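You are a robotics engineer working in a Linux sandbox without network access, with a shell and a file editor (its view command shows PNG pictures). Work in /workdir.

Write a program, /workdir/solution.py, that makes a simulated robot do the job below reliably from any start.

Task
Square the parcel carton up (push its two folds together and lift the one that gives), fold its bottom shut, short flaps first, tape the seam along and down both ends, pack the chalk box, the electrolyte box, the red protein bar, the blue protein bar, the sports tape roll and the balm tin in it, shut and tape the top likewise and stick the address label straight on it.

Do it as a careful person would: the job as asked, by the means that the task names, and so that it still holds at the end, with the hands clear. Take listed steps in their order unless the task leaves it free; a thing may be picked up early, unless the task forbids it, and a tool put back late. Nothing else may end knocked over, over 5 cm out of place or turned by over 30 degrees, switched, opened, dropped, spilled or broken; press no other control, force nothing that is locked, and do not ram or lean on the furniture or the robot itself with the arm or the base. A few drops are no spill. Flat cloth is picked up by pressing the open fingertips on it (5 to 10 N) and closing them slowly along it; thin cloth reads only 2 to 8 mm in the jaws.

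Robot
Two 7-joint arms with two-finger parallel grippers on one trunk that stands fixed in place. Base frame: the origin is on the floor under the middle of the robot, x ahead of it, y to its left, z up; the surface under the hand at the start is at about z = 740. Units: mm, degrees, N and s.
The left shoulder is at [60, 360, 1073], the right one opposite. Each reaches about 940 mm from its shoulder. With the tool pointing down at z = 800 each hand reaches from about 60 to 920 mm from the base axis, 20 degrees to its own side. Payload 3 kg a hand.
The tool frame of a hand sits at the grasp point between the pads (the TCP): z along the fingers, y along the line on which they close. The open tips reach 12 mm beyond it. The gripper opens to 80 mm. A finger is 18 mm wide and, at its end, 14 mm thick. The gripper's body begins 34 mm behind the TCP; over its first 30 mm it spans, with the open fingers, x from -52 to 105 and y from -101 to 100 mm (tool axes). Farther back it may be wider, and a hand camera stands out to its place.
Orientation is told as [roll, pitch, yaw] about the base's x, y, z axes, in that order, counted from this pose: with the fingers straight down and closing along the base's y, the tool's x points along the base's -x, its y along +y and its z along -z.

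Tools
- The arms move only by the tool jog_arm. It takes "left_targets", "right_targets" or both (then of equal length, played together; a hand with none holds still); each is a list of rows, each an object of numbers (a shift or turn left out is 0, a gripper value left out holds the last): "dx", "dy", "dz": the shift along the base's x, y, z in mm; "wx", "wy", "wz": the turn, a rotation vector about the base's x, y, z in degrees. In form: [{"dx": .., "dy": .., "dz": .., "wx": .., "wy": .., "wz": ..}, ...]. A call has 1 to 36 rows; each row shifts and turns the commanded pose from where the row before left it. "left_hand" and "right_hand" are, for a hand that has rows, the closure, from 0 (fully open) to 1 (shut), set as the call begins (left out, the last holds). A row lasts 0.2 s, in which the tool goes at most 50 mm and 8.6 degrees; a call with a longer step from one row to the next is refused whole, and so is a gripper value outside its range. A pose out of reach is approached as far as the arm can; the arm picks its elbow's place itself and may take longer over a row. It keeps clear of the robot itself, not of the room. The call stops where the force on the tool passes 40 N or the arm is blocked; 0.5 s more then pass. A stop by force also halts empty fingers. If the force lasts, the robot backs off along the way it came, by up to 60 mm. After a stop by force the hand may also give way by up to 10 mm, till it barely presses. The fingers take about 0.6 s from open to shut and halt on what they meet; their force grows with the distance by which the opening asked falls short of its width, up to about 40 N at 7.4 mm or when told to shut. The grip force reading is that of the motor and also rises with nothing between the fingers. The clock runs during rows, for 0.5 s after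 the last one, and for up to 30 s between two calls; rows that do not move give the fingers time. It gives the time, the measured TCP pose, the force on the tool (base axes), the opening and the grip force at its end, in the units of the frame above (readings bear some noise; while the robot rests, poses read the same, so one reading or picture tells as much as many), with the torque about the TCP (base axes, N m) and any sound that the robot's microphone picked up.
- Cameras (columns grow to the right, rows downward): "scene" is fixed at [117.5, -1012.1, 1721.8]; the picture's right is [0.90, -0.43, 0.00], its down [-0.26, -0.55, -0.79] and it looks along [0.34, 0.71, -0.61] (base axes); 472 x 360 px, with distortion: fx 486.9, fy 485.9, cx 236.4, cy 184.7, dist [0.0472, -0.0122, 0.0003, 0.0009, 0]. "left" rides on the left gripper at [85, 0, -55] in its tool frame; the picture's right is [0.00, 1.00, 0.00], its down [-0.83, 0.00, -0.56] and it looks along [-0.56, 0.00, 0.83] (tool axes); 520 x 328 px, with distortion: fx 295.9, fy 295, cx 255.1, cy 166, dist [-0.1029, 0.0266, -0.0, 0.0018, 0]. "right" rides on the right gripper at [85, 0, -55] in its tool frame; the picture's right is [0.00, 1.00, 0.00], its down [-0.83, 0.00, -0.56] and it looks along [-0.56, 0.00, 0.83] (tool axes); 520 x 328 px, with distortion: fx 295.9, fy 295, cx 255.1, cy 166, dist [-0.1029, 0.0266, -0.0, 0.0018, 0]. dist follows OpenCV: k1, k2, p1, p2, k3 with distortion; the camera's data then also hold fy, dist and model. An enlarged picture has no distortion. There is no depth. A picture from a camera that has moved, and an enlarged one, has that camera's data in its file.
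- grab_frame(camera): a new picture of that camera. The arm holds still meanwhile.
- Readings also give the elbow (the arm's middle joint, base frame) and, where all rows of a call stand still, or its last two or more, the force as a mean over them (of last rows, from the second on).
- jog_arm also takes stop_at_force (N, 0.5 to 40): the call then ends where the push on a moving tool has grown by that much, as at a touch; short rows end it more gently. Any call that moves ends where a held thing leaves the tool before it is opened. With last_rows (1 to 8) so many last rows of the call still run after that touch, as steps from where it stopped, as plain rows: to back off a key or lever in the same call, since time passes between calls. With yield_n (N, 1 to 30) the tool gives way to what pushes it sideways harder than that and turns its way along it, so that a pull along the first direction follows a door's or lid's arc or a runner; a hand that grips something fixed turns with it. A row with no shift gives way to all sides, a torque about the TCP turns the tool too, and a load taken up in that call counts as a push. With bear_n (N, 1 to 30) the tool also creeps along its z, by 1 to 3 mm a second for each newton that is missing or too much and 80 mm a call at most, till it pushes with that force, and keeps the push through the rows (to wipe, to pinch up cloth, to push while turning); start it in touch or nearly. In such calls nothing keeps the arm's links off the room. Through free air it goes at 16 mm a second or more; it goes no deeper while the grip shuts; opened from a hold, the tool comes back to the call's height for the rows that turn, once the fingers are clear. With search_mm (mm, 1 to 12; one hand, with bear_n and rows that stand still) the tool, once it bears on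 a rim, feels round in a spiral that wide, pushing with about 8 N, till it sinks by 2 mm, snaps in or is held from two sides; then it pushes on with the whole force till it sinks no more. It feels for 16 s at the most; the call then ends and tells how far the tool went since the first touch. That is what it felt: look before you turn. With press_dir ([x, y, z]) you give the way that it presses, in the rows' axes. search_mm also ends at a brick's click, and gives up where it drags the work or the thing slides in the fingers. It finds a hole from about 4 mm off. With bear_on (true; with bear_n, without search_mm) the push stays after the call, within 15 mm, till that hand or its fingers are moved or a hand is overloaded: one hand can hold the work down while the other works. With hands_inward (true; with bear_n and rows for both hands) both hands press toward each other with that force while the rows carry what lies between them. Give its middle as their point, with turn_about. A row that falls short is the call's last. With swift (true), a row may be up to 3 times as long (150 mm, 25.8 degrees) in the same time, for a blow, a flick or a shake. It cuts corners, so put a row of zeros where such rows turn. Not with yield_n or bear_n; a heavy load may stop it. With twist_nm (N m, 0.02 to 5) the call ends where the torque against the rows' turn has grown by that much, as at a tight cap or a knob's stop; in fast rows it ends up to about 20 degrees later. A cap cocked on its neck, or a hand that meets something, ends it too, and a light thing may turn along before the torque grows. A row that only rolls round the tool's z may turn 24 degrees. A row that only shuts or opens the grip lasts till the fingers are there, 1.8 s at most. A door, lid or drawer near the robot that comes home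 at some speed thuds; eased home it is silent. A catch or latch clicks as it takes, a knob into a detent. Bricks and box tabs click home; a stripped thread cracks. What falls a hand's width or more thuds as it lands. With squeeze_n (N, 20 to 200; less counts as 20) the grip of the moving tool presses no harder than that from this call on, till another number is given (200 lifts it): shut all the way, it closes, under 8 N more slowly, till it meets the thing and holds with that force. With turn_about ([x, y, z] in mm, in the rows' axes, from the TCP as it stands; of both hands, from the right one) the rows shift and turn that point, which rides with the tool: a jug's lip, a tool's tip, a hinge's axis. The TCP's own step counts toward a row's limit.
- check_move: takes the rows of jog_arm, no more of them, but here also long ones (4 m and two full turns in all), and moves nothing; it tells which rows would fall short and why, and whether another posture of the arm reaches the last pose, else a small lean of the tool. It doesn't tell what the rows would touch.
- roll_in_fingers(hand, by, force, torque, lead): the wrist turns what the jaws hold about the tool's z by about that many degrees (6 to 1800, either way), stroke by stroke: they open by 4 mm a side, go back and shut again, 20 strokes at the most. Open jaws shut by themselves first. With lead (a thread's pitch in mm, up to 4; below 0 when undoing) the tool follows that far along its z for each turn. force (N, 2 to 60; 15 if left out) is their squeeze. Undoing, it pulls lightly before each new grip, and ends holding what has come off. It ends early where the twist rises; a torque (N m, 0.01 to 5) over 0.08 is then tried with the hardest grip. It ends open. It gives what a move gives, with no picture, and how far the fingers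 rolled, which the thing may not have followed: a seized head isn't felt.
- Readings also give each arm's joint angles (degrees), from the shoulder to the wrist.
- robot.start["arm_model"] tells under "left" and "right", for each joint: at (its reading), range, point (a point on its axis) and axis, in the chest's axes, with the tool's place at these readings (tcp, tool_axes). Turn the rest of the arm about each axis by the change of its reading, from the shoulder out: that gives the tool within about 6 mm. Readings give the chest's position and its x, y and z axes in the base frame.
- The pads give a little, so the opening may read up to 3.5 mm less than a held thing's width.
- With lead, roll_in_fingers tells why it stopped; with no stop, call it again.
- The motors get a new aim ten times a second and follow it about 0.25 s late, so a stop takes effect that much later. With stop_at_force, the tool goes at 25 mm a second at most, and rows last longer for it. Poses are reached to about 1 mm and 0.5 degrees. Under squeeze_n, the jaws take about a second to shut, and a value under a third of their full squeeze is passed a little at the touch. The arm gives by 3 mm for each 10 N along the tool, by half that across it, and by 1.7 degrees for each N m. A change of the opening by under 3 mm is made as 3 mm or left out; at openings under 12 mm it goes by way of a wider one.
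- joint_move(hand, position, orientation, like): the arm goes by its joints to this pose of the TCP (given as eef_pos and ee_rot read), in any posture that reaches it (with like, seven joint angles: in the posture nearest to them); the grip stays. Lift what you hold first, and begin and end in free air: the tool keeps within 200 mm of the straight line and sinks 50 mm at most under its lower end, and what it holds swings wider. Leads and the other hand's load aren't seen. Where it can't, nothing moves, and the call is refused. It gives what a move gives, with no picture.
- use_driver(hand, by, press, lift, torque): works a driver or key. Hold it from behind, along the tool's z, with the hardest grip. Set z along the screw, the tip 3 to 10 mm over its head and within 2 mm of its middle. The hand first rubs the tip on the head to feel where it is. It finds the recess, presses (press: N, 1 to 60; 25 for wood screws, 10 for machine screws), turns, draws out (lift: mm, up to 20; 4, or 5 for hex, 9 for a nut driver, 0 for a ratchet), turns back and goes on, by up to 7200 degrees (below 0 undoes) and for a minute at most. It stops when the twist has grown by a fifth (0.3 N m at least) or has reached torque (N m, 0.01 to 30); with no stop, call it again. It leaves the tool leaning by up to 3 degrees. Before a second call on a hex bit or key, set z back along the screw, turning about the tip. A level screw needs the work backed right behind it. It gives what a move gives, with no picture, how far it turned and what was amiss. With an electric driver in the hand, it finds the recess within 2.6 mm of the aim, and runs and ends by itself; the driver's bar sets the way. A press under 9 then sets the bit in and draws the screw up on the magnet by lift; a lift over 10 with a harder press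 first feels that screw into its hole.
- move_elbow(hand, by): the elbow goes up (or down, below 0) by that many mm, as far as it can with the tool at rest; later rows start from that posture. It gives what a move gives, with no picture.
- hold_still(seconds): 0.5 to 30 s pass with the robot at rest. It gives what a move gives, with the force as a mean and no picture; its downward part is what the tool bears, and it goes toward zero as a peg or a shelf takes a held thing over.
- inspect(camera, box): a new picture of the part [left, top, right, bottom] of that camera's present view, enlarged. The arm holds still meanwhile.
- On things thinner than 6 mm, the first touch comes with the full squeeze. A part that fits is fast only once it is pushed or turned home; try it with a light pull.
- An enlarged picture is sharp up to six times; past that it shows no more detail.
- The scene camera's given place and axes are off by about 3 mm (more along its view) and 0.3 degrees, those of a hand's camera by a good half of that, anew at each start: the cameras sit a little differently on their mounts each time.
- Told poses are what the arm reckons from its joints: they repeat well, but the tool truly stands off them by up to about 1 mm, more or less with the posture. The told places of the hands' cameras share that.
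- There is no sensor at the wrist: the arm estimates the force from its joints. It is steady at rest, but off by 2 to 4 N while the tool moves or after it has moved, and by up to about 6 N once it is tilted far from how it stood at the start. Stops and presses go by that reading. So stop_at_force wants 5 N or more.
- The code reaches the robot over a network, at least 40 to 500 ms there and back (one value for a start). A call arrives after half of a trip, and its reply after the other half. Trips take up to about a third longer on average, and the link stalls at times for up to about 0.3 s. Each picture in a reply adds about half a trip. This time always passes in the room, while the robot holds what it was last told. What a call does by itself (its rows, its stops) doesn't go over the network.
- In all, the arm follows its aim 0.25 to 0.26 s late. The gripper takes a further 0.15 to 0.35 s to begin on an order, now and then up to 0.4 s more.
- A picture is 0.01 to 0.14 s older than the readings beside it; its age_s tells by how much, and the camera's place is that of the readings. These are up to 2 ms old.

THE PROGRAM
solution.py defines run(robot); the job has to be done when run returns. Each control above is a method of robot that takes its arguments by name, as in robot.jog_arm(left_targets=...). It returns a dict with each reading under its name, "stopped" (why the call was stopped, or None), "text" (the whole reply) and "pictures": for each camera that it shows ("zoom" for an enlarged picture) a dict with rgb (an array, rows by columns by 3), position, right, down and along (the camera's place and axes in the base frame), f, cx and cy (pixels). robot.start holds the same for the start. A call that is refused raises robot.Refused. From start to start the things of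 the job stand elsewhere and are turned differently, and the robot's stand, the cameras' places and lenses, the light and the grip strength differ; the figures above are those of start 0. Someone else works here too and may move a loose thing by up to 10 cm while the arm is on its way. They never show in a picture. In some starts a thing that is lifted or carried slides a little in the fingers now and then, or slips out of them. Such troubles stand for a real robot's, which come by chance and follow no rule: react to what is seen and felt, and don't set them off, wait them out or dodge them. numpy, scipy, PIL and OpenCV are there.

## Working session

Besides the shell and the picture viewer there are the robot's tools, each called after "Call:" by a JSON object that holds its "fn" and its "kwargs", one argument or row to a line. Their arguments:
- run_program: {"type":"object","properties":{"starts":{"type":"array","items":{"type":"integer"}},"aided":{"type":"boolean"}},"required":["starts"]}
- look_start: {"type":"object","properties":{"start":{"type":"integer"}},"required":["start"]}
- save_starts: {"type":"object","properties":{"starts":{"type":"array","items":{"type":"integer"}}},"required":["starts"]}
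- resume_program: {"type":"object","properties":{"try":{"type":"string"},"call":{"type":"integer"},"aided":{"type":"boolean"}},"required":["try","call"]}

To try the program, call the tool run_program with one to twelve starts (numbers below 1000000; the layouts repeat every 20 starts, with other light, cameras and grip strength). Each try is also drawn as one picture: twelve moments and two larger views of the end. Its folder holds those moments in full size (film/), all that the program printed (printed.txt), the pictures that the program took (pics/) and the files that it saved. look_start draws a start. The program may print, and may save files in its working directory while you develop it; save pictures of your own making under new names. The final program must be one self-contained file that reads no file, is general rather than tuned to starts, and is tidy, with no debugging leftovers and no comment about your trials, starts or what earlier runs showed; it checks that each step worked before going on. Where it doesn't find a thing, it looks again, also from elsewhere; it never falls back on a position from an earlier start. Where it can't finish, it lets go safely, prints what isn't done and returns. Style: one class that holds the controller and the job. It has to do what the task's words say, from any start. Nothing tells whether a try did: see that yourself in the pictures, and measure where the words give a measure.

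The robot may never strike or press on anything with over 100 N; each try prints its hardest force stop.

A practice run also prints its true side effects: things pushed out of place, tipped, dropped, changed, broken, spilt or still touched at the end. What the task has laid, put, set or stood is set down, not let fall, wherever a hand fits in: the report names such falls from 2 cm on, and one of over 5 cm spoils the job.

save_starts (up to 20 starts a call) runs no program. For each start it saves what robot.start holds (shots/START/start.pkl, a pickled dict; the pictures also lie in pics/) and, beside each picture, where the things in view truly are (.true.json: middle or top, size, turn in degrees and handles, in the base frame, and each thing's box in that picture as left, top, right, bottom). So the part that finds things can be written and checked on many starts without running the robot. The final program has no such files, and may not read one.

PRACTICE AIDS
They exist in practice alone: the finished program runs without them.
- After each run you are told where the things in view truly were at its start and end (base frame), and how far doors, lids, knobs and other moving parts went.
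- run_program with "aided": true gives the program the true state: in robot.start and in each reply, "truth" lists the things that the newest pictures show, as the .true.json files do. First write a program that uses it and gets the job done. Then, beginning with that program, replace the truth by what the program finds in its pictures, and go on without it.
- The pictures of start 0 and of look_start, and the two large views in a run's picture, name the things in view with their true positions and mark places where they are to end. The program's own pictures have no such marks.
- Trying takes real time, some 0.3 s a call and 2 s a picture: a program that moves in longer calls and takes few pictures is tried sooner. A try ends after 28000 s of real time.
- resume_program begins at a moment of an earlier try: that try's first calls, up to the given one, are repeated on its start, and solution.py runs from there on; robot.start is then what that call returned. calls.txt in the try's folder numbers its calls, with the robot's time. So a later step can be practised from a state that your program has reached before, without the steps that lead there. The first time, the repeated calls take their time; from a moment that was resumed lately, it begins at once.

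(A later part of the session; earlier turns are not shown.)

```bash
cd /workdir && cat src/a_head.py src/b_arm.py && sed -n 1,520p src/d_job.py | head -c 19000
```

```text
"""Erects, packs, tapes and labels a parcel carton with two arms.

Lengths are in mm, angles in degrees. A hand's pose is (place of the TCP, tool axes); a thing's pose is (x, y, yaw).
At the carton, s runs along its seam to the robot's left, and far runs across the seam, away from the robot.
"""
from collections import namedtuple
from functools import partial

import cv2
import numpy as np
from scipy.optimize import minimize
from scipy.spatial import cKDTree
from scipy.spatial.transform import Rotation

HANDS = ("left", "right")
X, Y, Z = np.eye(3)
DOWN = np.diag([-1.0, 1.0, -1.0])   # the tool's axes at roll = pitch = yaw = 0
CAMERA = np.array([85.0, 0, -55])   # in the tool's axes
TABLE = 740.0

Arm = namedtuple("Arm", "at low high points axes tcp tool")
View = namedtuple("View", "colour warmth eye lens")
Thing = namedtuple("Thing", "shape weights patch starts bodies ground least marks", defaults=[()])
Load = namedtuple("Load", "name seat grip points width")    # the last two: its outline and its width in the jaws
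Item = namedtuple("Item", "length width height colour side floor middle reach tilt")


class Trouble(Exception):
    """A step did not work."""


# ---- geometry ----

def vec(*a):
    return np.array(a, float)


def unit(v):
    return np.asarray(v, float) / np.linalg.norm(v)


def sin(deg):
    return np.sin(np.radians(deg))


def cos(deg):
    return np.cos(np.radians(deg))


def level(deg):
    """The horizontal direction with this heading."""
    return vec(cos(deg), sin(deg), 0)


def heading(v):
    return float(np.degrees(np.arctan2(v[1], v[0])))


def wrap(deg, period=360):
    return (deg + period / 2) % period - period / 2


def rot(axis, deg):
    return Rotation.from_rotvec(unit(axis) * deg, degrees=True).as_matrix()


def frame(z, y):
    """Axes with this z, and y as near to the given one as may be."""
    z = unit(z)
    y = unit(y - z * (y @ z))
    return np.column_stack([np.cross(y, z), y, z])


def lean(toward, deg, camera_behind=True):
    """Fingers down, tips leaning toward a direction, jaws closing level; the camera ahead or behind."""
    y = np.cross(Z, toward)
    return frame(toward * sin(deg) - Z * cos(deg), y if camera_behind else -y)


def viewpoint(target, toward, slant, distance):
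    """The hand's pose in which its camera looks at a target, slanting so many degrees from plumb toward a direction."""
    tool = lean(toward, slant - 34)
    return target - (toward * sin(slant) - Z * cos(slant)) * distance - tool @ CAMERA, tool


def overlook(spot):
    """The hand's pose in which its camera looks down on a spot of the table and on what lies around that."""
    return viewpoint(spot, X, np.interp(spot[0], [450, 900], [5, 30]), 500)


def touching(spot, outward, tool):
    """The pose in which the foremost corner of the shut fingers lies on a spot of a face."""
    corner = vec(9, 14, 12) * np.clip(-tool.T @ outward / 0.15, -1, 1)
    return spot - tool @ vec(corner[0], corner[1], 12), tool


def between(a, b, step, turn):
    """How many steps lead from pose a to pose b."""
    angle = np.degrees(Rotation.from_matrix(b[1] @ a[1].T).magnitude())
    return max(1, int(np.ceil(np.linalg.norm(b[0] - a[0]) / step)), int(np.ceil(angle / turn)))


def blend(a, b, n):
    """n poses that lead evenly from a to b."""
    turn = Rotation.from_matrix(b[1] @ a[1].T).as_rotvec()
    return [(a[0] + (b[0] - a[0]) * k, Rotation.from_rotvec(turn * k).as_matrix() @ a[1])
            for k in np.arange(1, n + 1) / n]


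def shifted(pose, by):
    return pose[0] + by, pose[1]


def placed(points, pose):
    """Points given in a thing's own axes, when it stands on the table at a pose."""
    c, s = cos(pose[2]), sin(pose[2])
    return np.asarray(points) @ [[c, s, 0], [-s, c, 0], [0, 0, 1]] + (*pose[:2], TABLE)


def moved(grip, seat, goal):
    """Where a hand's grip on a thing comes to be, when that goes from one pose to another."""
    turn = rot(Z, goal[2] - seat[2])
    return vec(*goal[:2], 0) + turn @ (grip[0] - (*seat[:2], 0)), turn @ grip[1]


def block(length, width, low, high, at=(0, 0)):
    return np.array([[at[0] + i * length / 2, at[1] + j * width / 2, z]
                     for z in (low, high) for i in (-1, 1) for j in (-1, 1)], float)


def disc(diameter, low, high, at=(0, 0)):
    return np.array([level(a) * diameter / 2 + (*at, z) for z in (low, high) for a in range(0, 360, 20)])


def distance(points, bodies, pose):
    """How far points keep from a thing, whose bodies are (x, y, half length, half width, rounding, height, taper)."""
    x, y, z = np.moveaxis((points - (*pose[:2], TABLE)) @ rot(Z, pose[2]), -1, 0)
    gaps = []
    for u, v, length, width, rounding, height, taper in bodies:
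        a, b = abs(x - u) - length + taper * z, abs(y - v) - width
        beside = np.hypot(a.clip(0), b.clip(0)) + np.maximum(a, b).clip(None, 0) - rounding
        gaps.append(np.maximum(beside, z - height))
    return np.min(gaps, axis=0)


# ---- the arms: each function works on many postures at once ----

def hull(opening):
    """Points on the outside of a hand, in the tool's axes."""
    return np.vstack([block(18, opening, 12, 12), block(18, opening + 28, 12, 12), block(20, opening + 50, -20, -20),
                      *[block(50, width, -100, -37) for width in (204, 140, 70)], block(26, 36, -80, -44, (-39, 0)),
                      block(25, 25, -77, -53, (92, 0)), block(40, 176, -150, -150)[:4],
                      disc(100, -150, -150)[:18:2], disc(140, -230, -230)[:18:2]])


def wrist(pose, base):
    """Points round the underside of the wrist, which stands off from the tool's axis toward the base and inward."""
    toward = frame(pose[1][:, 2], (base - pose[0]) * (1, 1, 0))[:, 1]
    inward = unit(np.cross(Z, toward)) * np.sign(base[1])
    ring = pose[0] - 207 * pose[1][:, 2] + 88 * toward + disc(115, -55, -55)[:18:2]
    return np.vstack([ring, ring + 68 * inward])


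def read_arm(model, chest):
    low, high = np.radians(model["range"]).T
    low[3] = max(low[3], 0.4)       # the robot does not stretch an arm any farther
    return Arm(np.radians(model["at"]), low, high, np.array(model["point"]) + chest,
               np.array([unit(a) for a in model["axis"]]), np.array(model["tcp"]) + chest,
               Rotation.from_matrix(np.array(model["tool_axes"]).T).as_matrix())


def forward(arm, q):
    """The TCP, the tool's axes, and a point on and the direction of each joint's axis."""
    R, shift = np.tile(np.eye(3), (len(q), 1, 1)), np.zeros((len(q), 3))
    points, axes = [], []
    for k in range(7):
        points.append(R @ arm.points[k] + shift)
        axes.append(R @ arm.axes[k])
        turn = Rotation.from_rotvec(np.outer(q[:, k] - arm.at[k], arm.axes[k])).as_matrix()
        shift = shift + np.einsum("nij,nj->ni", R, arm.points[k] - turn @ arm.points[k])
        R = R @ turn
    return R @ arm.tcp + shift, R @ arm.tool, np.stack(points, 1), np.stack(axes, 1)


def skeleton(arm, q):
    """Points about 55 mm under the arm's skin: six by the base, four on the upper arm, then on to the hand."""
    tcp, R, points, axes = forward(arm, q)
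    back, across = R[:, :, 2], R[:, :, 1]
    inward = -axes[:, 5] * np.sign(arm.points[0, 1])
    forearm = axes[:, 4] * np.sign(arm.axes[4] @ (arm.points[4] - arm.points[3]))
    knots = [points[:, 0] - 300 * Z, points[:, 0], points[:, 3], points[:, 4] - 260 * forearm,
             points[:, 4] + 68 * inward, points[:, 4], tcp - 240 * back,
             *[tcp - 70 * back + k * across for k in (0, 55, -55)]]
    shoulder = [points[:, 0] + k * axes[:, 1] for k in (-88, 88)]
    return np.stack(shoulder + [a + (b - a) * k for a, b in zip(knots, knots[1:]) for k in (0.25, 0.5, 0.75, 1)], 1)


def solve(arm, pose, q, rounds, gap):
    """Postures near q for the pose, and the room they leave to the joint limits, to the arm itself and by gap()."""
    for k in range(rounds + 1):
        tcp, R, points, axes = forward(arm, q)
        miss = np.hstack([(pose[0] - tcp) / 300, Rotation.from_matrix(pose[1] @ R.transpose(0, 2, 1)).as_rotvec()])
        if k == rounds:
            break
        J = np.concatenate([np.cross(axes, tcp[:, None] - points) / 300, axes], 2).transpose(0, 2, 1)
        inverse = J.transpose(0, 2, 1) @ np.linalg.inv(J @ J.transpose(0, 2, 1) + 1e-3 * np.eye(6))
        dq = (inverse @ miss[..., None])[..., 0]
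        if k < rounds - 3:
            away = np.exp((arm.low - q) / 0.3) - np.exp((q - arm.high) / 0.3)
            dq += 0.1 * ((np.eye(7) - inverse @ J) @ away[..., None])[..., 0]
        dq *= np.minimum(1, 0.4 / np.maximum(1e-9, abs(dq).max(1)))[:, None]
        q = np.clip(q + dq, arm.low, arm.high)
    room = np.degrees(np.minimum(q - arm.low, arm.high - q)).min(1)
    room -= np.maximum(0, 300 * np.linalg.norm(miss, axis=1) - 2)
    own = skeleton(arm, q)
    folded = np.linalg.norm(own[:, 17:, None] - own[:, None, :6], axis=3).min((1, 2))
    elbow_up = points[:, 3, 2] - points[:, 0, 2]
    return q, np.min([room, gap(own[:, 10:]) / 2, (folded - 120) / 2, elbow_up / 2], axis=0)


def best_posture(arm, path, near, gap, keep):
    """The room that the best posture leaves along a path, and that posture at its first pose.

    With keep, only postures of the same kind as near are tried.
    """
    seeds = np.random.default_rng(0).uniform(0.6 * arm.low, 0.6 * arm.high, (24, 7))
    seeds[:, :3] = seeds[:, :3] * 0.6 + vec(0, 0.5, 0)
    if keep:
        seeds = near + 0.2 * seeds[:8]
    first, room = solve(arm, path[0], np.vstack([near, seeds]), 30, gap)
    if not keep:    # a wrist that is stuck at one end of its range may do better from the other
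        first[:, 6] = np.where(first[:, 6] > arm.high[6] - 0.05, arm.low[6] + 0.3, first[:, 6])
        first, room = solve(arm, path[0], first, 15, gap)
    q = first
    for a, b in zip(path, path[1:]):
        for pose in blend(a, b, between(a, b, 80, 20)):
            q, now = solve(arm, pose, q, 6, gap)
            room = np.minimum(room, now)
    best = np.argmax(np.minimum(room, 35) - 2 * abs(first - near)[:, :5].sum(1) - 20 * (first[:, 1] < -0.8))
    return room[best], first[best]


class Packer:
    """Drives the robot through the job."""

    def __init__(self, robot):
        self.robot = robot
        self.last = robot.start
        chest = np.array(self.last["chest position"], float)
        self.arms = {h: read_arm(self.last["arm_model"][h], chest) for h in HANDS}
        self.aim = {h: self.pose(h) for h in HANDS}         # where each hand was last told to go
        self.loads = {}                                     # what each hand carries
        self.dropped = set()                                # the items that may have got into the carton
        self.fallen = set()                                 # what has slipped out and has not been seen since
        self.cameras = {}
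        self.things = dict(THINGS)
        self.poses = {}                                     # where each thing on the table was seen last
        self.site = BEST_SITE                               # where the carton is worked on
        self.corners = None                                 # of the table
        self.gun_home = None                                # where the gun belongs, while it is away from there
        self.gun_seat = None                                # where it was lifted last
        self.taped = False                                  # whether a strip is laid and has yet to be checked

    def steps(self):
        return [("find the things", self.survey),
                ("make room", self.make_room),
                ("open the carton", self.open_up),
                ("square it", self.square_up),
                ("fold the bottom shut", partial(self.fold, ON_LEGS)),
                ("tape the bottom", partial(self.seal, ON_LEGS)),
                ("keep the room free", self.make_room),
                ("turn the carton over", self.turn_over),
                *[("pack the " + name, partial(self.pack, name)) for name in ITEMS],
                ("fold the top shut", partial(self.fold, UPRIGHT)),
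                ("tape the top", partial(self.seal, UPRIGHT)),
                ("take the label", self.take_label),
                ("stick the label on", self.stick_label),
                ("put the tape gun back", self.return_gun)]

    def run(self):
        steps = self.steps()
        for k, (what, step) in enumerate(steps):
            self.trace("== " + what)
            for last_try in (False, False, False, True):
                try:
                    step()
                    break
                except (Trouble, self.robot.Refused) as why:
                    print(f"Trouble in trying to {what}: {why}")
                    self.trouble()
                    self.get_clear(last_try)
            else:
                return print("Not done: " + ", ".join(what for what, _ in steps[k:]) + ".")
        print("The parcel is packed, taped and labelled.")

    def get_clear(self, for_good):
        """Draws the hands back and sets their loads down, so that a step can begin anew; the label stays in hand."""
        def unload(hand):
            if self.holds(hand) and (for_good or self.loads[hand].name != "label"):
                self.put_back(hand)

        for clear in (self.back_off, unload, self.park):
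            for hand in reversed(HANDS):
                try:
                    clear(hand)
                except (Trouble, self.robot.Refused) as why:
                    print(f"The {hand} hand does not get clear: {why}")

    # ---- moving ----

    def pose(self, hand):
        turn = Rotation.from_euler("xyz", self.last[hand + "_ee_rot"], degrees=True)
        return np.array(self.last[hand + "_eef_pos"], float), turn.as_matrix() @ DOWN

    def opening(self, hand):
        return float(self.last[hand + "_opening"])

    def joints(self, hand):
        return np.radians(self.last[hand + "_joint angles"])

    def move(self, step=45, turn=8, jaws=None, may_stop=False, **options):
        """Takes the hands through lists of poses together; jaws gives openings in mm. Tells why it stopped, if so."""
        ways = {h: options.pop(h) for h in HANDS if h in options}
        ways = {h: way if isinstance(way, list) else [way] for h, way in ways.items()}
        paths = {h: [self.aim[h]] for h in ways}
        for k in range(max(map(len, ways.values()))):
            goals = {h: way[min(k, len(way) - 1)] for h, way in ways.items()}
            n = max(between(paths[h][-1], goals[h], step, turn) for h in ways)
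            for h in ways:
                paths[h] += blend(paths[h][-1], goals[h], n)
        for h, opening in (jaws or {}).items():
            options[h + "_hand"] = float(np.clip(1 - opening / 80, 0, 1))
        for k in range(0, len(next(iter(paths.values()))) - 1, 36):
            for h, path in paths.items():
                options[h + "_targets"] = [self.row(a, b) for a, b in zip(path[k:k + 36], path[k + 1:k + 37])]
            self.last = self.robot.jog_arm(**options)
            short = [line for line in self.last["text"].splitlines() if "out of reach" in line or "would meet" in line]
            why = self.last["stopped"] or "".join(short)
            if why:
                self.aim.update({h: self.pose(h) for h in ways})
                if may_stop:
                    return why
                raise Trouble(why)
        self.aim.update({h: path[-1] for h, path in paths.items()})
        return None

    @staticmethod
    def row(a, b):
        turn = Rotation.from_matrix(b[1] @ a[1].T).as_rotvec(degrees=True)
        return dict(zip(("dx", "dy", "dz", "wx", "wy", "wz"), map(float, np.r_[b[0] - a[0], turn])))

    def nudge(self, hand, by, **options):
        return self.move(**{hand: shifted(self.aim[hand], by)}, **options)

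    def set_jaws(self, hand, opening, rows=4, **options):
        """Opens or shuts the jaws, waits for them and gives their opening."""
        self.move(**{hand: [self.aim[hand]] * rows}, jaws={hand: opening}, **options)
        return self.opening(hand)

    def wait(self, seconds):
        self.last = self.robot.hold_still(seconds=float(seconds))

    def room(self, points, *ignored):
        """How far points keep from the things on the table."""
        gaps = [distance(points, self.things[name].bodies, pose)
                for name, pose in self.poses.items() if name not in ignored]
        return np.min([np.full(points.shape[:-1], 1e3), *gaps], axis=0)

    def hand_room(self, hand, pose, opening, *ignored):
        points = np.vstack([pose[0] + hull(opening) @ pose[1].T, wrist(pose, self.arms[hand].points[0])])
        return self.room(points, *ignored).min()

    def raised(self, hand, pose, height):
        """A pose that much higher and, where the arm would have to fold tightly, farther from the shoulder."""
        wrist = (pose[0] - 210 * pose[1][:, 2] - self.arms[hand].points[0]) * (1, 1, 0)
        outward = max(0, 360 - np.linalg.norm(wrist)) * np.interp(height, [45, 130], [0, 1])
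        return shifted(pose, Z * height + unit(wrist) * outward)

    def other_arm(self, hand):
        other = HANDS[hand == "left"]
        return skeleton(self.arms[other], self.joints(other)[None])[0]

    def plan(self, hand, path, like=None):
        """The room that an arm has along a path, and the posture to begin it in; like asks for one of that kind."""
        def gap(limbs):
            apart = np.linalg.norm(limbs[:, :, None] - other, axis=3).min((1, 2))
            return np.minimum(apart - 120, self.room(limbs[:, :16]).min(1) - 45)

        other = self.other_arm(hand)[slice(None) if like is None else slice(2, 6)]
        near = self.joints(hand) if like is None else np.radians(like)
        return best_posture(self.arms[hand], path, near, gap, like is not None)

    def outline(self, hand):
        """Points on a hand and on its load, in the tool's axes."""
        return np.vstack([hull(self.opening(hand)), *[self.loads[h].points for h in self.loads if h == hand]])

    def clearance(self, hand, q):
        """How far a hand and its load keep, in each posture, from the things on the table and from the arms."""
        tcp, R = forward(self.arms[hand], q)[:2]
        points = tcp[:, None] + self.outline(hand) @ R.transpose(0, 2, 1)
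        limbs = np.vstack([self.other_arm(hand), skeleton(self.arms[hand], q[:1])[0, 2:6]])
        gaps = np.min([points[..., 2] - TABLE - 40, self.room(points), cKDTree(limbs).query(points)[0] - 70], axis=0)
        return np.minimum(gaps.min(1), self.room(skeleton(self.arms[hand], q)[:, 10:26]).min(1) - 50)

    def detour(self, hand, start, goal):
        """Postures that lead from start to goal, with a bulge where the even way would graze something."""
        arm, rng = self.arms[hand], np.random.default_rng(0)
        wanted = min(35, *self.clearance(hand, np.array([start, goal]))) - 5

        def spare(bulges):
            vias = [np.clip(start + (goal - start) * k + bulges, arm.low + 0.1, arm.high - 0.1) for k in (0.2, 0.8)]
            stops = [start + 0 * bulges, *vias, goal + 0 * bulges]
            q = np.concatenate([np.linspace(a, b, n) for a, b, n in zip(stops, stops[1:], (6, 14, 6))])
            return self.clearance(hand, q.reshape(-1, 7)).reshape(len(q), -1).min(0), np.stack(vias, 1)

        best = np.zeros((1, 7))
        if spare(best)[0][0] > wanted:
            return [goal]
        for spread in (0.3, 0.2, 0.1):
            bulges = np.vstack([best, best + rng.normal(0, spread, (60, 7))])
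            room, vias = spare(bulges)
            k = np.argmax(np.minimum(room, wanted) - 15 * np.linalg.norm(bulges, axis=1))
            best = bulges[k:k + 1]
        if room[k] < wanted - 10: self.trace("swing%d" % room[k])
        if room[k] < min(wanted, 0) - 15:
            raise Trouble(f"the {hand} hand finds no free way")
        return [*vias[k], goal]

    def swing(self, hand, path, like=None, jog=False):
        """Goes through free air to the first pose of a path, in a posture that suits the whole path."""
        if not jog and between(self.aim[hand], path[0], 15, 8) > 1:
            room, posture = self.plan(hand, path, like)
            self.planned(hand, room, path)
            if room < -60:
                raise Trouble(f"the {hand} arm does not reach")
            for stop in self.detour(hand, self.joints(hand), posture):
                self.turn_joints(hand, stop)
        self.move(**{hand: path[0]})

    def turn_joints(self, hand, goal, halvings=3):
        """Moves the joints evenly to a posture; a way that the robot finds too curved is taken in parts."""
        tcp, R = forward(self.arms[hand], goal[None])[:2]
        try:
            self.last = self.robot.joint_move(
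                hand=hand, position=tcp[0].tolist(), like=np.degrees(goal).tolist(),
                orientation=Rotation.from_matrix(R[0] @ DOWN).as_euler("xyz", degrees=True).tolist())
        except self.robot.Refused as why:
            if not halvings:
                raise Trouble(str(why))
            self.turn_joints(hand, (self.joints(hand) + goal) / 2, halvings - 1)
            return self.turn_joints(hand, goal, halvings - 1)
        self.aim[hand] = self.pose(hand)
        if self.last["stopped"]:
            raise Trouble(self.last["stopped"])

    def park(self, *hands):
        """Takes hands aside, to where they watch the carton."""
        for hand in hands:
            side = 1 if hand == "left" else -1
            self.swing(hand, [viewpoint(self.site + Z * 150, level(-70 * side), 48, 560)], PARK_POSTURE)

    def back_off(self, hand):
        """Draws a hand back and up from where it works; what it does not carry, it lets go."""
        self.aim[hand] = self.pose(hand)
        if hand in self.loads:
            self.set_jaws(hand, 0, may_stop=True)
        else:
            self.set_jaws(hand, max(40, self.opening(hand) + 16), squeeze_n=200, may_stop=True)
        if self.aim[hand][0][2] < TABLE + 330:
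            self.nudge(hand, -50 * self.aim[hand][1][:, 2] + Z * 10, step=10, may_stop=True)
            self.nudge(hand, Z * 90, step=20, may_stop=True)

    # ---- carrying ----

    def lift(self, hand, name, grip, points, width):
        """Lifts the thing of this width that a hand has gripped; the points outline it in its own axes."""
        seat = self.poses[name]
        self.loads[hand] = Load(name, seat, grip, (placed(points, seat) - grip[0]) @ grip[1], width)
        if not self.holds(hand):
            raise Trouble(f"the {name} is not in the fingers")
        del self.poses[name]
        self.move(**{hand: shifted(grip, Z * 30)}, step=6)
        self.move(**{hand: [self.raised(hand, grip, h) for h in (60, 150)]}, step=20)

    def holds(self, hand):
        """Tells if a hand has a load; one that has slipped out is to be looked for below the hand."""
        if hand in self.loads and abs(self.opening(hand) - self.loads[hand].width) > 6:
            load = self.loads.pop(hand)
            self.poses[load.name] = load.seat + (self.pose(hand)[0] - load.grip[0]) * (1, 1, 0)
            self.fallen.add(load.name)
        return hand in self.loads

    def release(self, hand, opening):
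        self.set_jaws(hand, min(80, opening), squeeze_n=200)
        del self.loads[hand]

    def put_back(self, hand, seat=None):
        """Sets what a hand carries down where it was taken, or else at a pose."""
        load = self.loads[hand]
        seat = load.seat if seat is None else seat
        grip = moved(load.grip, load.seat, seat)
        self.swing(hand, [self.raised(hand, grip, h) for h in (140, 45, 0)])
        self.move(**{hand: [shifted(grip, Z * 60), shifted(grip, Z * 25)]}, stop_at_force=14)
        self.move(**{hand: shifted(grip, -Z * 2)}, step=3, stop_at_force=12, may_stop=True)
        self.release(hand, load.width + 30)
        self.poses[load.name] = seat
        self.move(**{hand: shifted(grip, Z * 45)}, step=12)
        self.move(**{hand: self.raised(hand, grip, 130)})

    def bear_on(self, hand, touch, goal):
        """Presses a hand's fingertips on a thing, from the pose where they touch it, to slide that toward a goal."""
        self.swing(hand, [shifted(touch, Z * 60), touch, goal])
        self.move(**{hand: shifted(touch, Z * 20)}, stop_at_force=14)
        self.move(**{hand: shifted(touch, Z * 4)}, step=4, stop_at_force=14)
        for _ in range(12):
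            self.nudge(hand, -Z * 1.2)
            if self.last[hand + "_wrist_force"][2] > 12:
                self.trace("pressed")
                return
        raise Trouble("the fingertips find no hold")

    def drag(self, hand, name, touch, shift):
        self.bear_on(hand, touch, shifted(touch, shift))
        self.nudge(hand, shift, step=5)
        self.trace("slid")
        self.nudge(hand, Z * 50, step=10)
        self.poses[name] = self.poses[name] + shift

    def drag_carton(self, along, height, shift):
        centre, length, _ = self.place("carton")
        tool = lean(length * np.sign(-length[1]), 0)
        self.set_jaws("left", 66)
        self.drag("left", "carton", touching(centre + length * along + Z * height, Z, tool), shift)

    # ---- looking ----

    def snap(self, hand):
        return self.robot.grab_frame(camera=hand)["pictures"][hand]

    def look(self, hand):
        return sort_colours(self.snap(hand), self.cameras[hand], self.pose(hand), self.opening(hand))

    def place(self, name):
        """A thing's middle on the table, the direction of its length, and the direction to the right of that."""
        x, y, yaw = self.poses[name][:3]
        return vec(x, y, TABLE), level(yaw), level(yaw - 90)

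    def expect(self, thing, *shape, at=None):
        """Notes the form that the carton should have now and, if it was moved, its middle and yaw."""
        pose = self.poses["carton"][:3] if at is None else (*at[0][:2], at[1])
        self.things["carton"], self.poses["carton"] = thing, vec(*pose, *shape)

    def sight(self, name, views, rigid=True):
        """Looks for a thing in views, first where it was seen last; notes its pose and tells if it was found."""
        forms = FORMS[name] if name in self.fallen else [self.things[name]]
        tracked = name in self.poses and name not in self.fallen
        nearby = (*fit(views, forms[0], self.poses[name], rigid), forms[0]) if tracked else (0, None, forms[0])
        matches = [nearby] if nearby[0] >= forms[0].least else [
            (quality, pose, form) for form in forms for view in views for quality, pose in search(view, form)
            if self.room(sight_line(view, pose), name).min() > 0]
        self.seen(name, matches + [nearby], views)
        matches = [match for match in matches if match[0] >= match[2].least]
        if name in ITEMS and nearby[0] > 0.55 and self.is_at(name, nearby[1]):     # dim in the hand's shadow
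            matches.append(nearby)
        if matches:
            _, self.poses[name], self.things[name] = max(matches, key=lambda m: m[0] + 0.06 * (m[2] is forms[0]))
            self.fallen.discard(name)
        return bool(matches)

    def find(self, name, *hands, rigid=True):
        """Looks for a thing from where these hands are, and if need be with the last of them from elsewhere."""
        if name not in self.fallen and self.sight(name, [self.look(h) for h in hands], rigid):
            return
        hand = hands[-1]
        side = 1 if hand == "left" else -1
        spots = [self.place(name)[0]] if name in self.poses else []
        for spot in spots + [vec(x, y * side, TABLE) for y in (330, 100, 520, -80) for x in (680, 450, 820)]:
            if self.plan(hand, [overlook(spot)])[0] > 8:
                self.swing(hand, [overlook(spot)])
                if self.sight(name, [self.look(hand)], rigid):
                    return
        raise Trouble(f"the {name} is not to be found")

    def is_at(self, name, pose):
        return abs(self.poses[name] - pose)[:3].max() < 12

    def sightings(self, name, *hands):
        """Gives a thing's place, to go toward, again and again till a look from there shows that it has stayed."""
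        for _ in range(5):
            before = self.poses[name]
            yield self.place(name)
            self.find(name, *hands)
            if self.is_at(name, before):
                yield self.place(name)
                return
        raise Trouble(f"the {name} does not stay in one place")

    def approach(self, hand, name, grasp):
        """Brings a hand close over a thing and gives its grip; begins anew if the thing moves.

        grasp() picks the grip and the poses that are to follow it.
        """
        for trust in (False, True, True):
            for _ in self.sightings(name, hand):
                seat, (grip, *onward) = self.poses[name], grasp()
                self.swing(hand, [self.raised(hand, grip, h) for h in (130, 45, 0)] + onward)
            self.move(**{hand: shifted(grip, Z * 45)}, stop_at_force=14)
            if (self.sight(name, [self.look(hand)]) or trust) and self.is_at(name, seat):
                return moved(grip, seat, self.poses[name])
```

```bash
cd /workdir && tail -c +18900 src/d_job.py | head -c 24000
```

```text
d)]) or trust) and self.is_at(name, seat):
                return moved(grip, seat, self.poses[name])
            self.move(**{hand: self.raised(hand, grip, 130)})
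        raise Trouble(f"the {name} does not stay in one place")

    def watch(self):
        """Has both hands stand back and look at the carton; gives the numbers of its shape."""
        self.park(*HANDS)
        self.find("carton", *HANDS, rigid=False)
        return self.poses["carton"][3:]

    def survey(self):
        """Looks the table over, calibrates the hands' cameras, finds all things and chooses where to work."""
        shots = {h: [] for h in HANDS}
        for spots in SURVEY:
            self.move(**{h: viewpoint(vec(*spot, TABLE), X, np.interp(spot[0], [450, 900], [5, 25]), 560)
                         for h, spot in zip(HANDS, spots)}, jaws=dict(left=80, right=80))
            for h in HANDS:
                shots[h].append((self.snap(h), self.pose(h)))
        self.cameras = {h: calibrate([picture for picture, _ in shots[h]]) for h in HANDS}
        views = [sort_colours(picture, self.cameras[h], pose, 80) for h in HANDS for picture, pose in shots[h]]
        for name in ("carton", "tape gun", "leaflet", "label", *reversed(ITEMS)):
            if not self.sight(name, views) and name != "leaflet":
                self.find(name, "left" if name in ITEMS else "right")
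        self.corners = table_corners(views)
        self.fence()
        self.choose_site()

    def fence(self):
        """Notes what bounds the table: the wall behind all things, and the benches next door with what is on them."""
        self.poses["wall"] = vec(max(self.corners[1, 0], *[pose[0] + 150 for pose in self.poses.values()]), 0, 90)
        self.poses["right bench"] = vec(0, self.corners[0, 1] - 30, 0)
        self.poses["left bench"] = vec(0, self.corners[1, 1] + 100, 180)

    # ---- after a fall ----

    def recover(self, hand, name):
        """Finds a thing that has slipped out of a hand and, if it has landed badly, lays it right."""
        for _ in range(4):
            if name in self.fallen:
                self.set_jaws(hand, 80)
                self.find(name, hand)
            if self.things[name].shape not in (THINGS[name].shape, OVERTURNED.shape):
                self.topple(hand, name)
            elif name == "tape gun" and self.gun_access(self.poses[name]) < -4:
                self.free_gun()
            elif self.things[name] is OVERTURNED:
                self.flip_gun()
            else:
                return
            self.fallen.add(name)
        raise Trouble(f"the {name} does not come to lie the right way")

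    def topple(self, hand, name):
        """Pinches a thing that stands on its edge by its top, and tilts it as far as the table lets the hand go."""
        def way(side, camera_behind):
            foot = centre + along * ahead + across * side * half + Z * 4
            arc = [(foot + turn @ (Z * (height + 2) - across * side * half), turn @ lean(along, 0, camera_behind))
                   for turn in (rot(along, side * angle) for angle in range(0, 71, 2))]
            arc = [pose for pose in arc if (pose[0] + hull(2 * half) @ pose[1].T)[:, 2].min() > TABLE + 2.5]
            return [self.raised(hand, arc[0], 130), shifted(arc[0], -Z * 4), *arc[::-4][::-1],
                    shifted(arc[-1], -40 * arc[-1][1][:, 2])]

        def merit(how):
            landing = placed(np.vstack(thing.shape()) * (1, 1, 0.1), self.poses[name]) + across * how[0] * height
            onto_plate = 8 * how[0] * ((thing is NOSE_DOWN) - (thing is ON_EDGE))
            return (min(20, self.plan(hand, way(*how))[0]) + min(10, self.hand_room(hand, way(*how)[-2], 60, name))
                    + min(10, self.room(landing, name).min(), (landing[:, :2] - self.corners[0]).min()) + onto_plate)

        thing = self.things[name]
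        ahead, _, _, half, _, height, _ = thing.bodies[0]
        self.set_jaws(hand, 2 * half + 30)
        for centre, along, across in self.sightings(name, hand):
            poses = way(*max([(side, behind) for side in (1, -1) for behind in (True, False)], key=merit))
            self.swing(hand, poses)
        self.move(**{hand: shifted(poses[1], Z * 30)}, stop_at_force=14)
        self.move(**{hand: poses[1]}, step=8, stop_at_force=14)
        if self.set_jaws(hand, 0, 7, squeeze_n=20) < 10:
            self.things[name] = THINGS[name]
            raise Trouble(f"the {name} does not stand on its edge after all")
        self.trace("pinched")
        self.move(**{hand: poses[2:-1]}, step=10, turn=4, stop_at_force=20, may_stop=True)
        self.trace("tilted")
        self.set_jaws(hand, self.opening(hand) + 18, squeeze_n=200)
        self.move(**{hand: poses[-1]}, step=5)
        self.nudge(hand, Z * 60)
        self.trace("toppled")

    def gun_access(self, pose):
        """The room that the right hand has at the gun's handle, among the other things and within the arm's reach."""
        room, grip = self.gun_grip(pose)
        if self.things["tape gun"] is OVERTURNED:
            grip = by_the_end(pose, True)
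            room = min(6, self.hand_room("right", grip, 60, "tape gun"))
        reach = np.linalg.norm((grip[0] - 210 * grip[1][:, 2] - self.arms["right"].points[0])[:2])
        return min(room, (reach - 240) / 3, (700 - reach) / 3)

    def free_gun(self):
        """Presses on the gun over its roll and slides it to where the hand can take it."""
        def merit(shift):
            points = placed(GUN_HULL * (1, side, 1), pose) + np.linspace(0.4, 1, 4)[:, None, None] * shift
            return (self.gun_access(pose + shift) - 0.03 * np.linalg.norm(shift)
                    + min(10, self.room(points, "tape gun").min(), (points[-1, :12, :2] - self.corners[0]).min()))

        def ease(press):
            way = [press, shifted(press, shift)]
            return (min(15, self.plan("right", way)[0], *[self.hand_room("right", at, 10, "tape gun") for at in way])
                    - 30 * press[1][2, 2])

        pose, side = self.poses["tape gun"], -1 if self.things["tape gun"] is OVERTURNED else 1
        shift = max((level(a) * d for a in range(0, 360, 20) for d in range(30, 301, 30)), key=merit)
        spot = placed((35, 3 + 5 * side, 58), pose)
        presses = [touching(spot, Z, lean(level(a), tilt)) for a in range(0, 360, 30) for tilt in (0, 25)]
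        self.set_jaws("right", 10)
        self.drag("right", "tape gun", max(presses, key=ease), shift)

    def flip_gun(self):
        """Lifts the overturned gun by the end of its handle, so that it hangs, and lays it down on its other side."""
        def way(behind, sense):
            pose, seat = self.poses["tape gun"], self.gun_seat
            grip = by_the_end(pose, behind)
            foot, u = placed((153, -17.5, 0), seat), level(seat[2])
            arc = [(foot - u * 288 * cos(a) + Z * (288 * sin(a) + 29 * cos(a) + max(0, a - 70)),
                    lean(u, 25, not behind)) for a in range(90, -1, -15)]
            halfway = level(pose[2] + (seat[2] - pose[2] + 180) % 360 / 2 - 180 * sense)
            hanging = [self.raised("right", grip, 350), shifted(arc[0], Z * 70)]
            return [grip, shifted(grip, Z * 45), hanging[0],
                    ((hanging[0][0] + hanging[1][0]) / 2, lean(halfway, 0, behind)), hanging[1], *arc]

        def grasp():
            how[:] = max([(behind, sense) for behind in (True, False) for sense in (0, 1)],
                         key=lambda choice: self.plan("right", way(*choice))[0])
            return way(*how)

        how = []
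        self.set_jaws("right", 60)
        self.move(right=self.approach("right", "tape gun", grasp), step=10, stop_at_force=14)
        if not 15 < self.set_jaws("right", 0, 7, squeeze_n=20) < 28:
            raise Trouble("the tape gun is not in the fingers")
        self.fallen.add("tape gun")
        self.move(right=way(*how)[1:3], step=15)
        self.trace("hangs")
        self.move(right=way(*how)[3:6], step=20, turn=5)
        self.trace("turned")
        self.move(right=way(*how)[6:], step=12)
        self.trace("laid")
        self.poses["tape gun"] = self.gun_seat
        self.set_jaws("right", 60, squeeze_n=200)
        self.nudge("right", Z * 60)

    # ---- making room ----

    def choose_site(self):
        """Picks the place for the carton that suits the arms best and has the least in its way."""
        sites = np.array([(x, y, TABLE) for x in range(440, 620, 5) for y in range(-130, 100, 5)])
        room = self.room(sites[:, None] + WORK_ROOM @ rot(Z, SEAM).T, "carton", "tape gun", *ITEMS).min(1)
        loose = sum(np.interp(leeway(name, self.poses[name], sites), [-1, 0, 12], [-weight, -3, 0])
                    for name, weight in {"tape gun": 16, **dict.fromkeys(ITEMS, 8)}.items())
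        x, y = sites.T[:2]
        reach = np.min([x - 475, y + 45, 0.35 * (x - 520) - 18 - y, 600 - x - 0.5 * y, x - self.corners[0, 0] - 140], 0)
        score = (4 * room.clip(None, 4) + room.clip(None, 15) + loose + 4 * reach.clip(None, 0)
                 - 0.002 * ((sites - BEST_SITE) ** 2).sum(1))
        self.site = sites[np.argmax(score)]
        self.trace("site %s room %d reach %d" % (self.site[:2], room[np.argmax(score)], reach[np.argmax(score)]))

    def make_room(self):
        self.set_aside("right", "tape gun")
        for name in ITEMS:
            self.set_aside("left", name)

    def set_aside(self, hand, name):
        """Moves a thing, if it lies in the way of the work."""
        self.recover(hand, name)
        if leeway(name, self.poses[name], self.site[None])[0] < 0:
            if name in ITEMS:
                self.pick(name)
            else:
                self.take_gun()
            self.put_back(hand, self.free_spot(hand))
            self.trace("aside %s %s" % (name, self.poses[name].round()))

    def free_spot(self, hand):
        """The best pose for the thing that a hand carries: on the table, out of the way and within easy reach."""
        load, base = self.loads[hand], self.arms[hand].points[0]
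        outline = (self.outline(hand) @ load.grip[1].T + load.grip[0] - (*load.seat[:2], TABLE)) @ rot(Z, load.seat[2])

        def merit(spot):
            points = placed(outline, spot)
            own = points[-len(load.points):, :2]
            room = min(self.room(points).min(), leeway(load.name, spot, self.site[None])[0],
                       (own - self.corners[0]).min() + 15, (self.corners[1] - own).min(), 35)
            reach = np.linalg.norm((points[0] - base)[:2])
            return room + 3 * min(room, 10) - 0.001 * (reach - 500) ** 2 - 0.05 * abs(spot[2] - load.seat[2])

        def ease(spot):
            grip = moved(load.grip, load.seat, spot)
            return merit(spot) + 2 * min(15, self.plan(hand, [self.raised(hand, grip, 140), grip])[0])

        spots = [vec(x, base[1] + y, load.seat[2] + turn) for x in range(340, 860, 20) for y in range(-240, 241, 20)
                 for turn in ((0,) if load.name in ITEMS else (-60, -30, 0, 30))]
        best = max(sorted(spots, key=merit)[-12:], key=ease)
        self.trace("spot %.0f %.0f" % (merit(best), ease(best) - merit(best)), None)
        return best

    # ---- erecting the carton ----

    def open_up(self):
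        if self.things["carton"] is LYING_TUBE and self.watch()[0] < 10:
            self.expect(FLAT)
        if self.things["carton"] is FLAT or self.poses["carton"][3] < 28:
            self.open_tube()
            if self.watch()[0] < 28:
                raise Trouble("it does not stay open")

    def square_up(self):
        if self.things["carton"] is LYING_TUBE:
            slant = self.poses["carton"][3]
            self.stand_up(0, 1.5 + 87 * sin(slant), 136, STANDING_TUBE, slant + 4)
        for _ in range(3):
            slant, = self.watch()
            if abs(slant - 89) < 6:
                return
            self.true_up(slant, (133, 27) if slant < 90 else (60, 3), (87, 0.5))
            self.expect(STANDING_TUBE, 87)
        raise Trouble("it does not stay square")

    def open_tube(self):
        """Pushes the folds together, lifts the right one and holds the tube open till the creases keep some set."""
        first, = self.poses["carton"][3:] if len(self.poses["carton"]) > 3 else [2]

        def slide(angle):
            return 168 * (cos(first) - cos(min(angle, 75)))

        def left(angle, press):
            tilt = np.interp(angle, [42, 60, 75, 88], [0, 12, 29, 39])
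            clear = np.interp(angle, [12, 30, 75, 88], [2.2, 4, 4, 14])
            under = max(0, clear + 18 * sin(tilt) - 5) * cos(angle) / sin(angle)
            along = slide(angle) + under - 12 * sin(tilt) - 9 * cos(tilt) + press
            return fold + e * along + Z * (clear + 12 * cos(tilt) + 9 * sin(tilt)), lean(e, tilt)

        def right(angle, press):
            edge = fold + e * (slide(angle) + 240 + 170 * cos(angle)) + Z * (170 * sin(angle) + 1.5)
            return edge + e * (9 - press) + Z * 9, lean(-e, 0)

        def over(height):
            """Both hands above the carton, a little inside its folds."""
            return dict(left=shifted(left(first, 20), Z * (8 + height + 30 * sin(first))),
                        right=shifted(right(first, 20), Z * (8 + height)))

        def squeeze(angles, presses):
            self.move(left=list(map(left, angles, presses)), right=list(map(right, angles, presses)))

        def wanted_shift():
            """How far the flat carton is to go, off the robot's trunk and the gun, to leave room for the hands."""
            centre, e, across = self.place("carton")
            shifts = across * np.sign(across[0]) * max(0, 440 - centre[0]) - np.outer(range(0, 100, 3), e)
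            right_fold = centre + e * 205 + np.outer(np.linspace(-135, 135, 19), across)
            gaps = distance(right_fold + shifts[:, None], THINGS["tape gun"].bodies, self.poses["tape gun"]).min(1)
            return shifts[np.argmax(gaps.clip(None, 35) - np.arange(len(gaps)))] * (first < 10)

        if np.linalg.norm(wanted_shift()) > 8:
            self.drag_carton(0, 10, wanted_shift())
        self.move(**{h: [self.aim[h]] * 3 for h in HANDS}, jaws=dict(left=64, right=6))
        for height in (170, 35):
            for centre, e, across in self.sightings("carton", *HANDS):
                fold = centre - e * (120 + 85 * cos(first))
                for hand, pose in over(height).items():
                    self.swing(hand, [pose, over(0)[hand]], jog=height < 100)
        if np.linalg.norm(wanted_shift()) > 18:
            raise Trouble("the hands have no room at it")
        sweep = [(0, 0), (0, 14), (42, 14), (42, -14), (27, -14), (27, 0)]      # eases off what lies at the left fold
        self.move(left=[shifted(over(5)["left"], across * aside - e * out) for out, aside in sweep],
                  right=[over(5)["right"], shifted(over(5)["right"], e * 27)], step=5)
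        self.move(left=left(first, -7), right=right(first, -7), step=4, stop_at_force=20)
        self.expect(LYING_TUBE, 36, at=(fold + e * (slide(36) + 120 + 85 * cos(36)), heading(e)))
        angles = np.r_[2, 3, 4, 5, 6, 8, 10, 12, np.linspace(15, 75, 20), 78, 81].clip(first)
        for firm in np.arange(9, 16, 1.5):
            presses = np.interp(angles, [6, 12, 25, 45], [firm, 6, 3, 1.5])
            self.move(left=left(first, presses[0]), right=right(first, presses[0]), step=3)
            if self.last["right_wrist_force"] @ e > 27:
                break
        self.trace("squeezed")
        squeeze(angles[1:], presses[1:])
        self.trace("open")
        self.wait(24)
        squeeze(np.linspace(78, 45, 12), [-2] * 12)
        self.trace("back")
        self.nudge("left", -e * 45, step=4)
        self.move(left=shifted(self.aim["left"], Z * 200), right=shifted(self.aim["right"], Z * 130 + e * 15))

    def stand_up(self, ahead, rise, half, *form):
        """Pinches the upper long flap of the lying carton and turns it up, so that the carton stands at the site.

        The middle of its walls lies ahead of its outline's middle and rises above the table by these lengths,
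        and half is how far it reaches beyond them, away from the robot. It ends in the given form.
        """
        def path(skew, side):
            tool = frame(rot(Z, skew) @ -near, Z * side)
            middle = centre - near * ahead + Z * rise
            grip = middle + e * 35 + near * 112 + Z * (rise - 1.75)
            pinch = grip + Z * max(0, TABLE + 114 - grip[2]), tool
            poses = [shifted(pinch, Z * 150 - tool[:, 2] * 65), shifted(pinch, -tool[:, 2] * 65), pinch]
            for k in np.linspace(0, 1, 13):
                turn = rot(Z, wrap(SEAM - heading(-e)) * k * k) @ rot(-e, 90 * k)
                height = 70 + half * sin(90 * k) + rise * cos(90 * k)
                x, y, _ = middle + (self.site - middle) * k
                at = vec(max(x, self.site[0]), y, TABLE + height)
                poses.append((at + turn @ (grip - middle), turn @ tool))
            return poses + [shifted(poses[-1], -Z * 62)]

        centre, e, near = self.place("carton")
        hand, *how = max((("left", 0, 1), ("left", -15, 1), ("left", 0, -1), ("right", 15, 1), ("right", 0, -1)),
                         key=lambda c: self.plan(c[0], path(*c[1:]))[0])
        self.set_jaws(hand, 80)
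        for centre, e, near in self.sightings("carton", hand, HANDS[hand == "left"]):
            way = path(*how)
            self.swing(hand, way)
        self.move(**{hand: way[1]})
        self.move(**{hand: way[2]}, step=20)
        if not 1 < self.set_jaws(hand, 0) < 8:
            raise Trouble("the flap is not in the fingers")
        self.trace(hand + " pinched")
        self.move(**{hand: way[3:10]}, step=20, turn=5)
        self.expect(*form, at=(self.site, SEAM))
        self.move(**{hand: way[10:]}, step=20, turn=5)
        self.trace("turned")
        self.nudge(hand, -Z * 8, step=3)
        self.set_jaws(hand, 40)
        self.nudge(hand, Z * 50, step=25)
        self.nudge(hand, Z * 50, may_stop=True)
        self.trace("stands")

    def true_up(self, slant, *stages):
        """Pinches both short flaps of the standing carton and brings it to the site.

        On the way it is sheared from its slant through stages, each a slant and the seconds to stay at that.
        """
        def pinch(hand, angle, share):
            side = 1 if hand == "left" else -1
            along = rot(Z, wrap(SEAM - heading(s)) * share) @ s
            outward = side * rot(Z, angle - 90) @ along
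            middle = centre + (self.site - centre) * share
            return middle + side * 120 * along + 1.5 * outward + Z * (height - 19), frame(-Z, side * outward)

        height, now = self.things["carton"].bodies[0][5], (slant, 0)
        self.move(**{h: [self.aim[h]] * 3 for h in HANDS}, jaws=dict(left=70, right=70))
        for centre, s, _ in self.sightings("carton", *HANDS):
            for h in HANDS:
                self.swing(h, [shifted(pinch(h, *now), Z * 90), pinch(h, *now), pinch(h, stages[0][0], 1)])
        self.move(**{h: pinch(h, *now) for h in HANDS}, step=15)
        self.move(**{h: [self.aim[h]] * 4 for h in HANDS}, jaws=dict(left=0, right=0))
        self.trace("pinched")
        if not all(1 < self.opening(h) < 8 for h in HANDS):
            raise Trouble("the short flaps are not in the fingers")
        for angle, seconds in stages:
            self.move(**{h: [pinch(h, *at) for at in np.linspace(now, (angle, 1), 24)] for h in HANDS}, step=10)
            self.wait(seconds)
            now = angle, 1
        self.poses["carton"] = vec(*self.site[:2], SEAM, *self.poses["carton"][3:])
        self.move(**{h: [self.aim[h]] * 4 for h in HANDS}, jaws=dict(left=40, right=40))
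        self.move(**{h: shifted(self.aim[h], Z * 80) for h in HANDS})
        self.trace("square")

    def is_at_site(self):
        return np.linalg.norm(self.place("carton")[0] - self.site) < 22 and abs(self.poses["carton"][2] - SEAM) < 4.5

    # ---- folding ----

    def fold(self, top):
        """Folds the upper end shut, short flaps first; the left hand stays on the long flaps."""
        if self.things["carton"] is not HALF_OPEN[top]:
            self.expect(OPEN[top], 0, 0, 0, 0)
            self.watch()
            if not self.is_at_site():
                self.true_up(90, (90, 0.5))
                self.watch()
            self.fold_short(top)
            self.expect(HALF_OPEN[top], 0, 0)
        self.fold_long(top, *self.watch())

    def fold_short(self, top):
        """Bends both short flaps in at once, well past level, and holds them there till they keep their set."""
        def pose(hand, angle, gap=0):
            inward = -s if hand == "left" else s
            z, outer = inward * sin(42) - Z * cos(42), Z * sin(angle) - inward * cos(angle)
            hinge = centre - inward * 121.5 + far * 22 + Z * (top - 6)
            spot = hinge + np.interp(angle, [0, 70, 135], [70, 58, 42]) * (Z * cos(angle) + inward * sin(angle))
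            return touching(spot + (2 + gap) * outer, outer, frame(z, np.cross(z, -far)))

        angles = np.linspace(0, 125, 22)
        self.move(**{h: [self.aim[h]] * 3 for h in HANDS}, jaws=dict(left=0, right=0))
        for centre, s, far in self.sightings("carton", *HANDS):
            for h in HANDS:
                self.swing(h, [shifted(pose(h, 0, 70), Z * 100)] + [pose(h, a) for a in angles[::7]])
        self.move(**{h: [pose(h, 0, 70), pose(h, 0, 20)] for h in HANDS})
        self.move(**{h: [pose(h, a) for a in angles] for h in HANDS}, step=15)
        self.trace("short")
        self.wait(20)
        self.move(left=shifted(self.aim["left"], Z * 170 + s * 80), right=shifted(self.aim["right"], Z * 170 - s * 80),
                  step=25)
        self.trace("shortoff")

    def astride(self, top, height):
        """The left hand's pose over both long flaps, near the left end of the seam."""
        centre, s, _ = self.place("carton")
        return centre + s * 85 + Z * (top + 14.7 + height), lean(-s, 25)

    def fold_long(self, top, near_angle, far_angle):
        """Holds the short flaps down, creases each long flap by its end and leaves the left hand holding all shut."""
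        def hold(height):
            return centre + Z * (top + 7.5 + height), lean(-far, 24, False)

        def pinch(side, angle, out=0):
            turn = rot(s, -angle * side)
            return centre + far * 87 * side + Z * (top - 2) - s * (98 + out) + turn @ Z * 68, turn @ lean(s, 70, False)

        def crease(side, start, end):
            self.move(right=[pinch(side, angle) for angle in np.linspace(start, end, 8)[1:]], step=15)

        def grasp(side, angle):
            self.move(right=pinch(side, angle, 50), jaws=dict(right=44))
            self.move(right=pinch(side, angle), step=20)
            if not 1 < self.set_jaws("right", 0) < 8:
                raise Trouble("the long flap is not in the fingers")

        def let_go(side, angle):
            self.set_jaws("right", 30)
            self.move(right=pinch(side, angle, 55), step=15)

        self.move(**{h: [self.aim[h]] * 3 for h in HANDS}, jaws=dict(left=80, right=44))
        for centre, s, far in self.sightings("carton", *HANDS):
            self.swing("left", [hold(130), hold(0), self.astride(top, 130), self.astride(top, 0)])
            self.swing("right", [shifted(pinch(-1, 0, 90), Z * 40), *[pinch(k, a) for k in (-1, 1) for a in (0, 68)]])
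        grasp(-1, near_angle)
        if near_angle < 20:
            self.move(left=hold(45))
            self.move(left=hold(0), step=8)
            self.trace("hold")
            crease(-1, near_angle, 40)
            self.move(left=shifted(hold(60), s * 10 + far * 15))
        self.move(left=[shifted(hold(130), s * 60 + far * 20), self.astride(top, 130)])
        crease(-1, 40, 68)
        self.wait(15)
        crease(-1, 68, 40)
        let_go(-1, 40)
        self.poses["carton"][3] = 38
        self.trace("f1")
        gr
```

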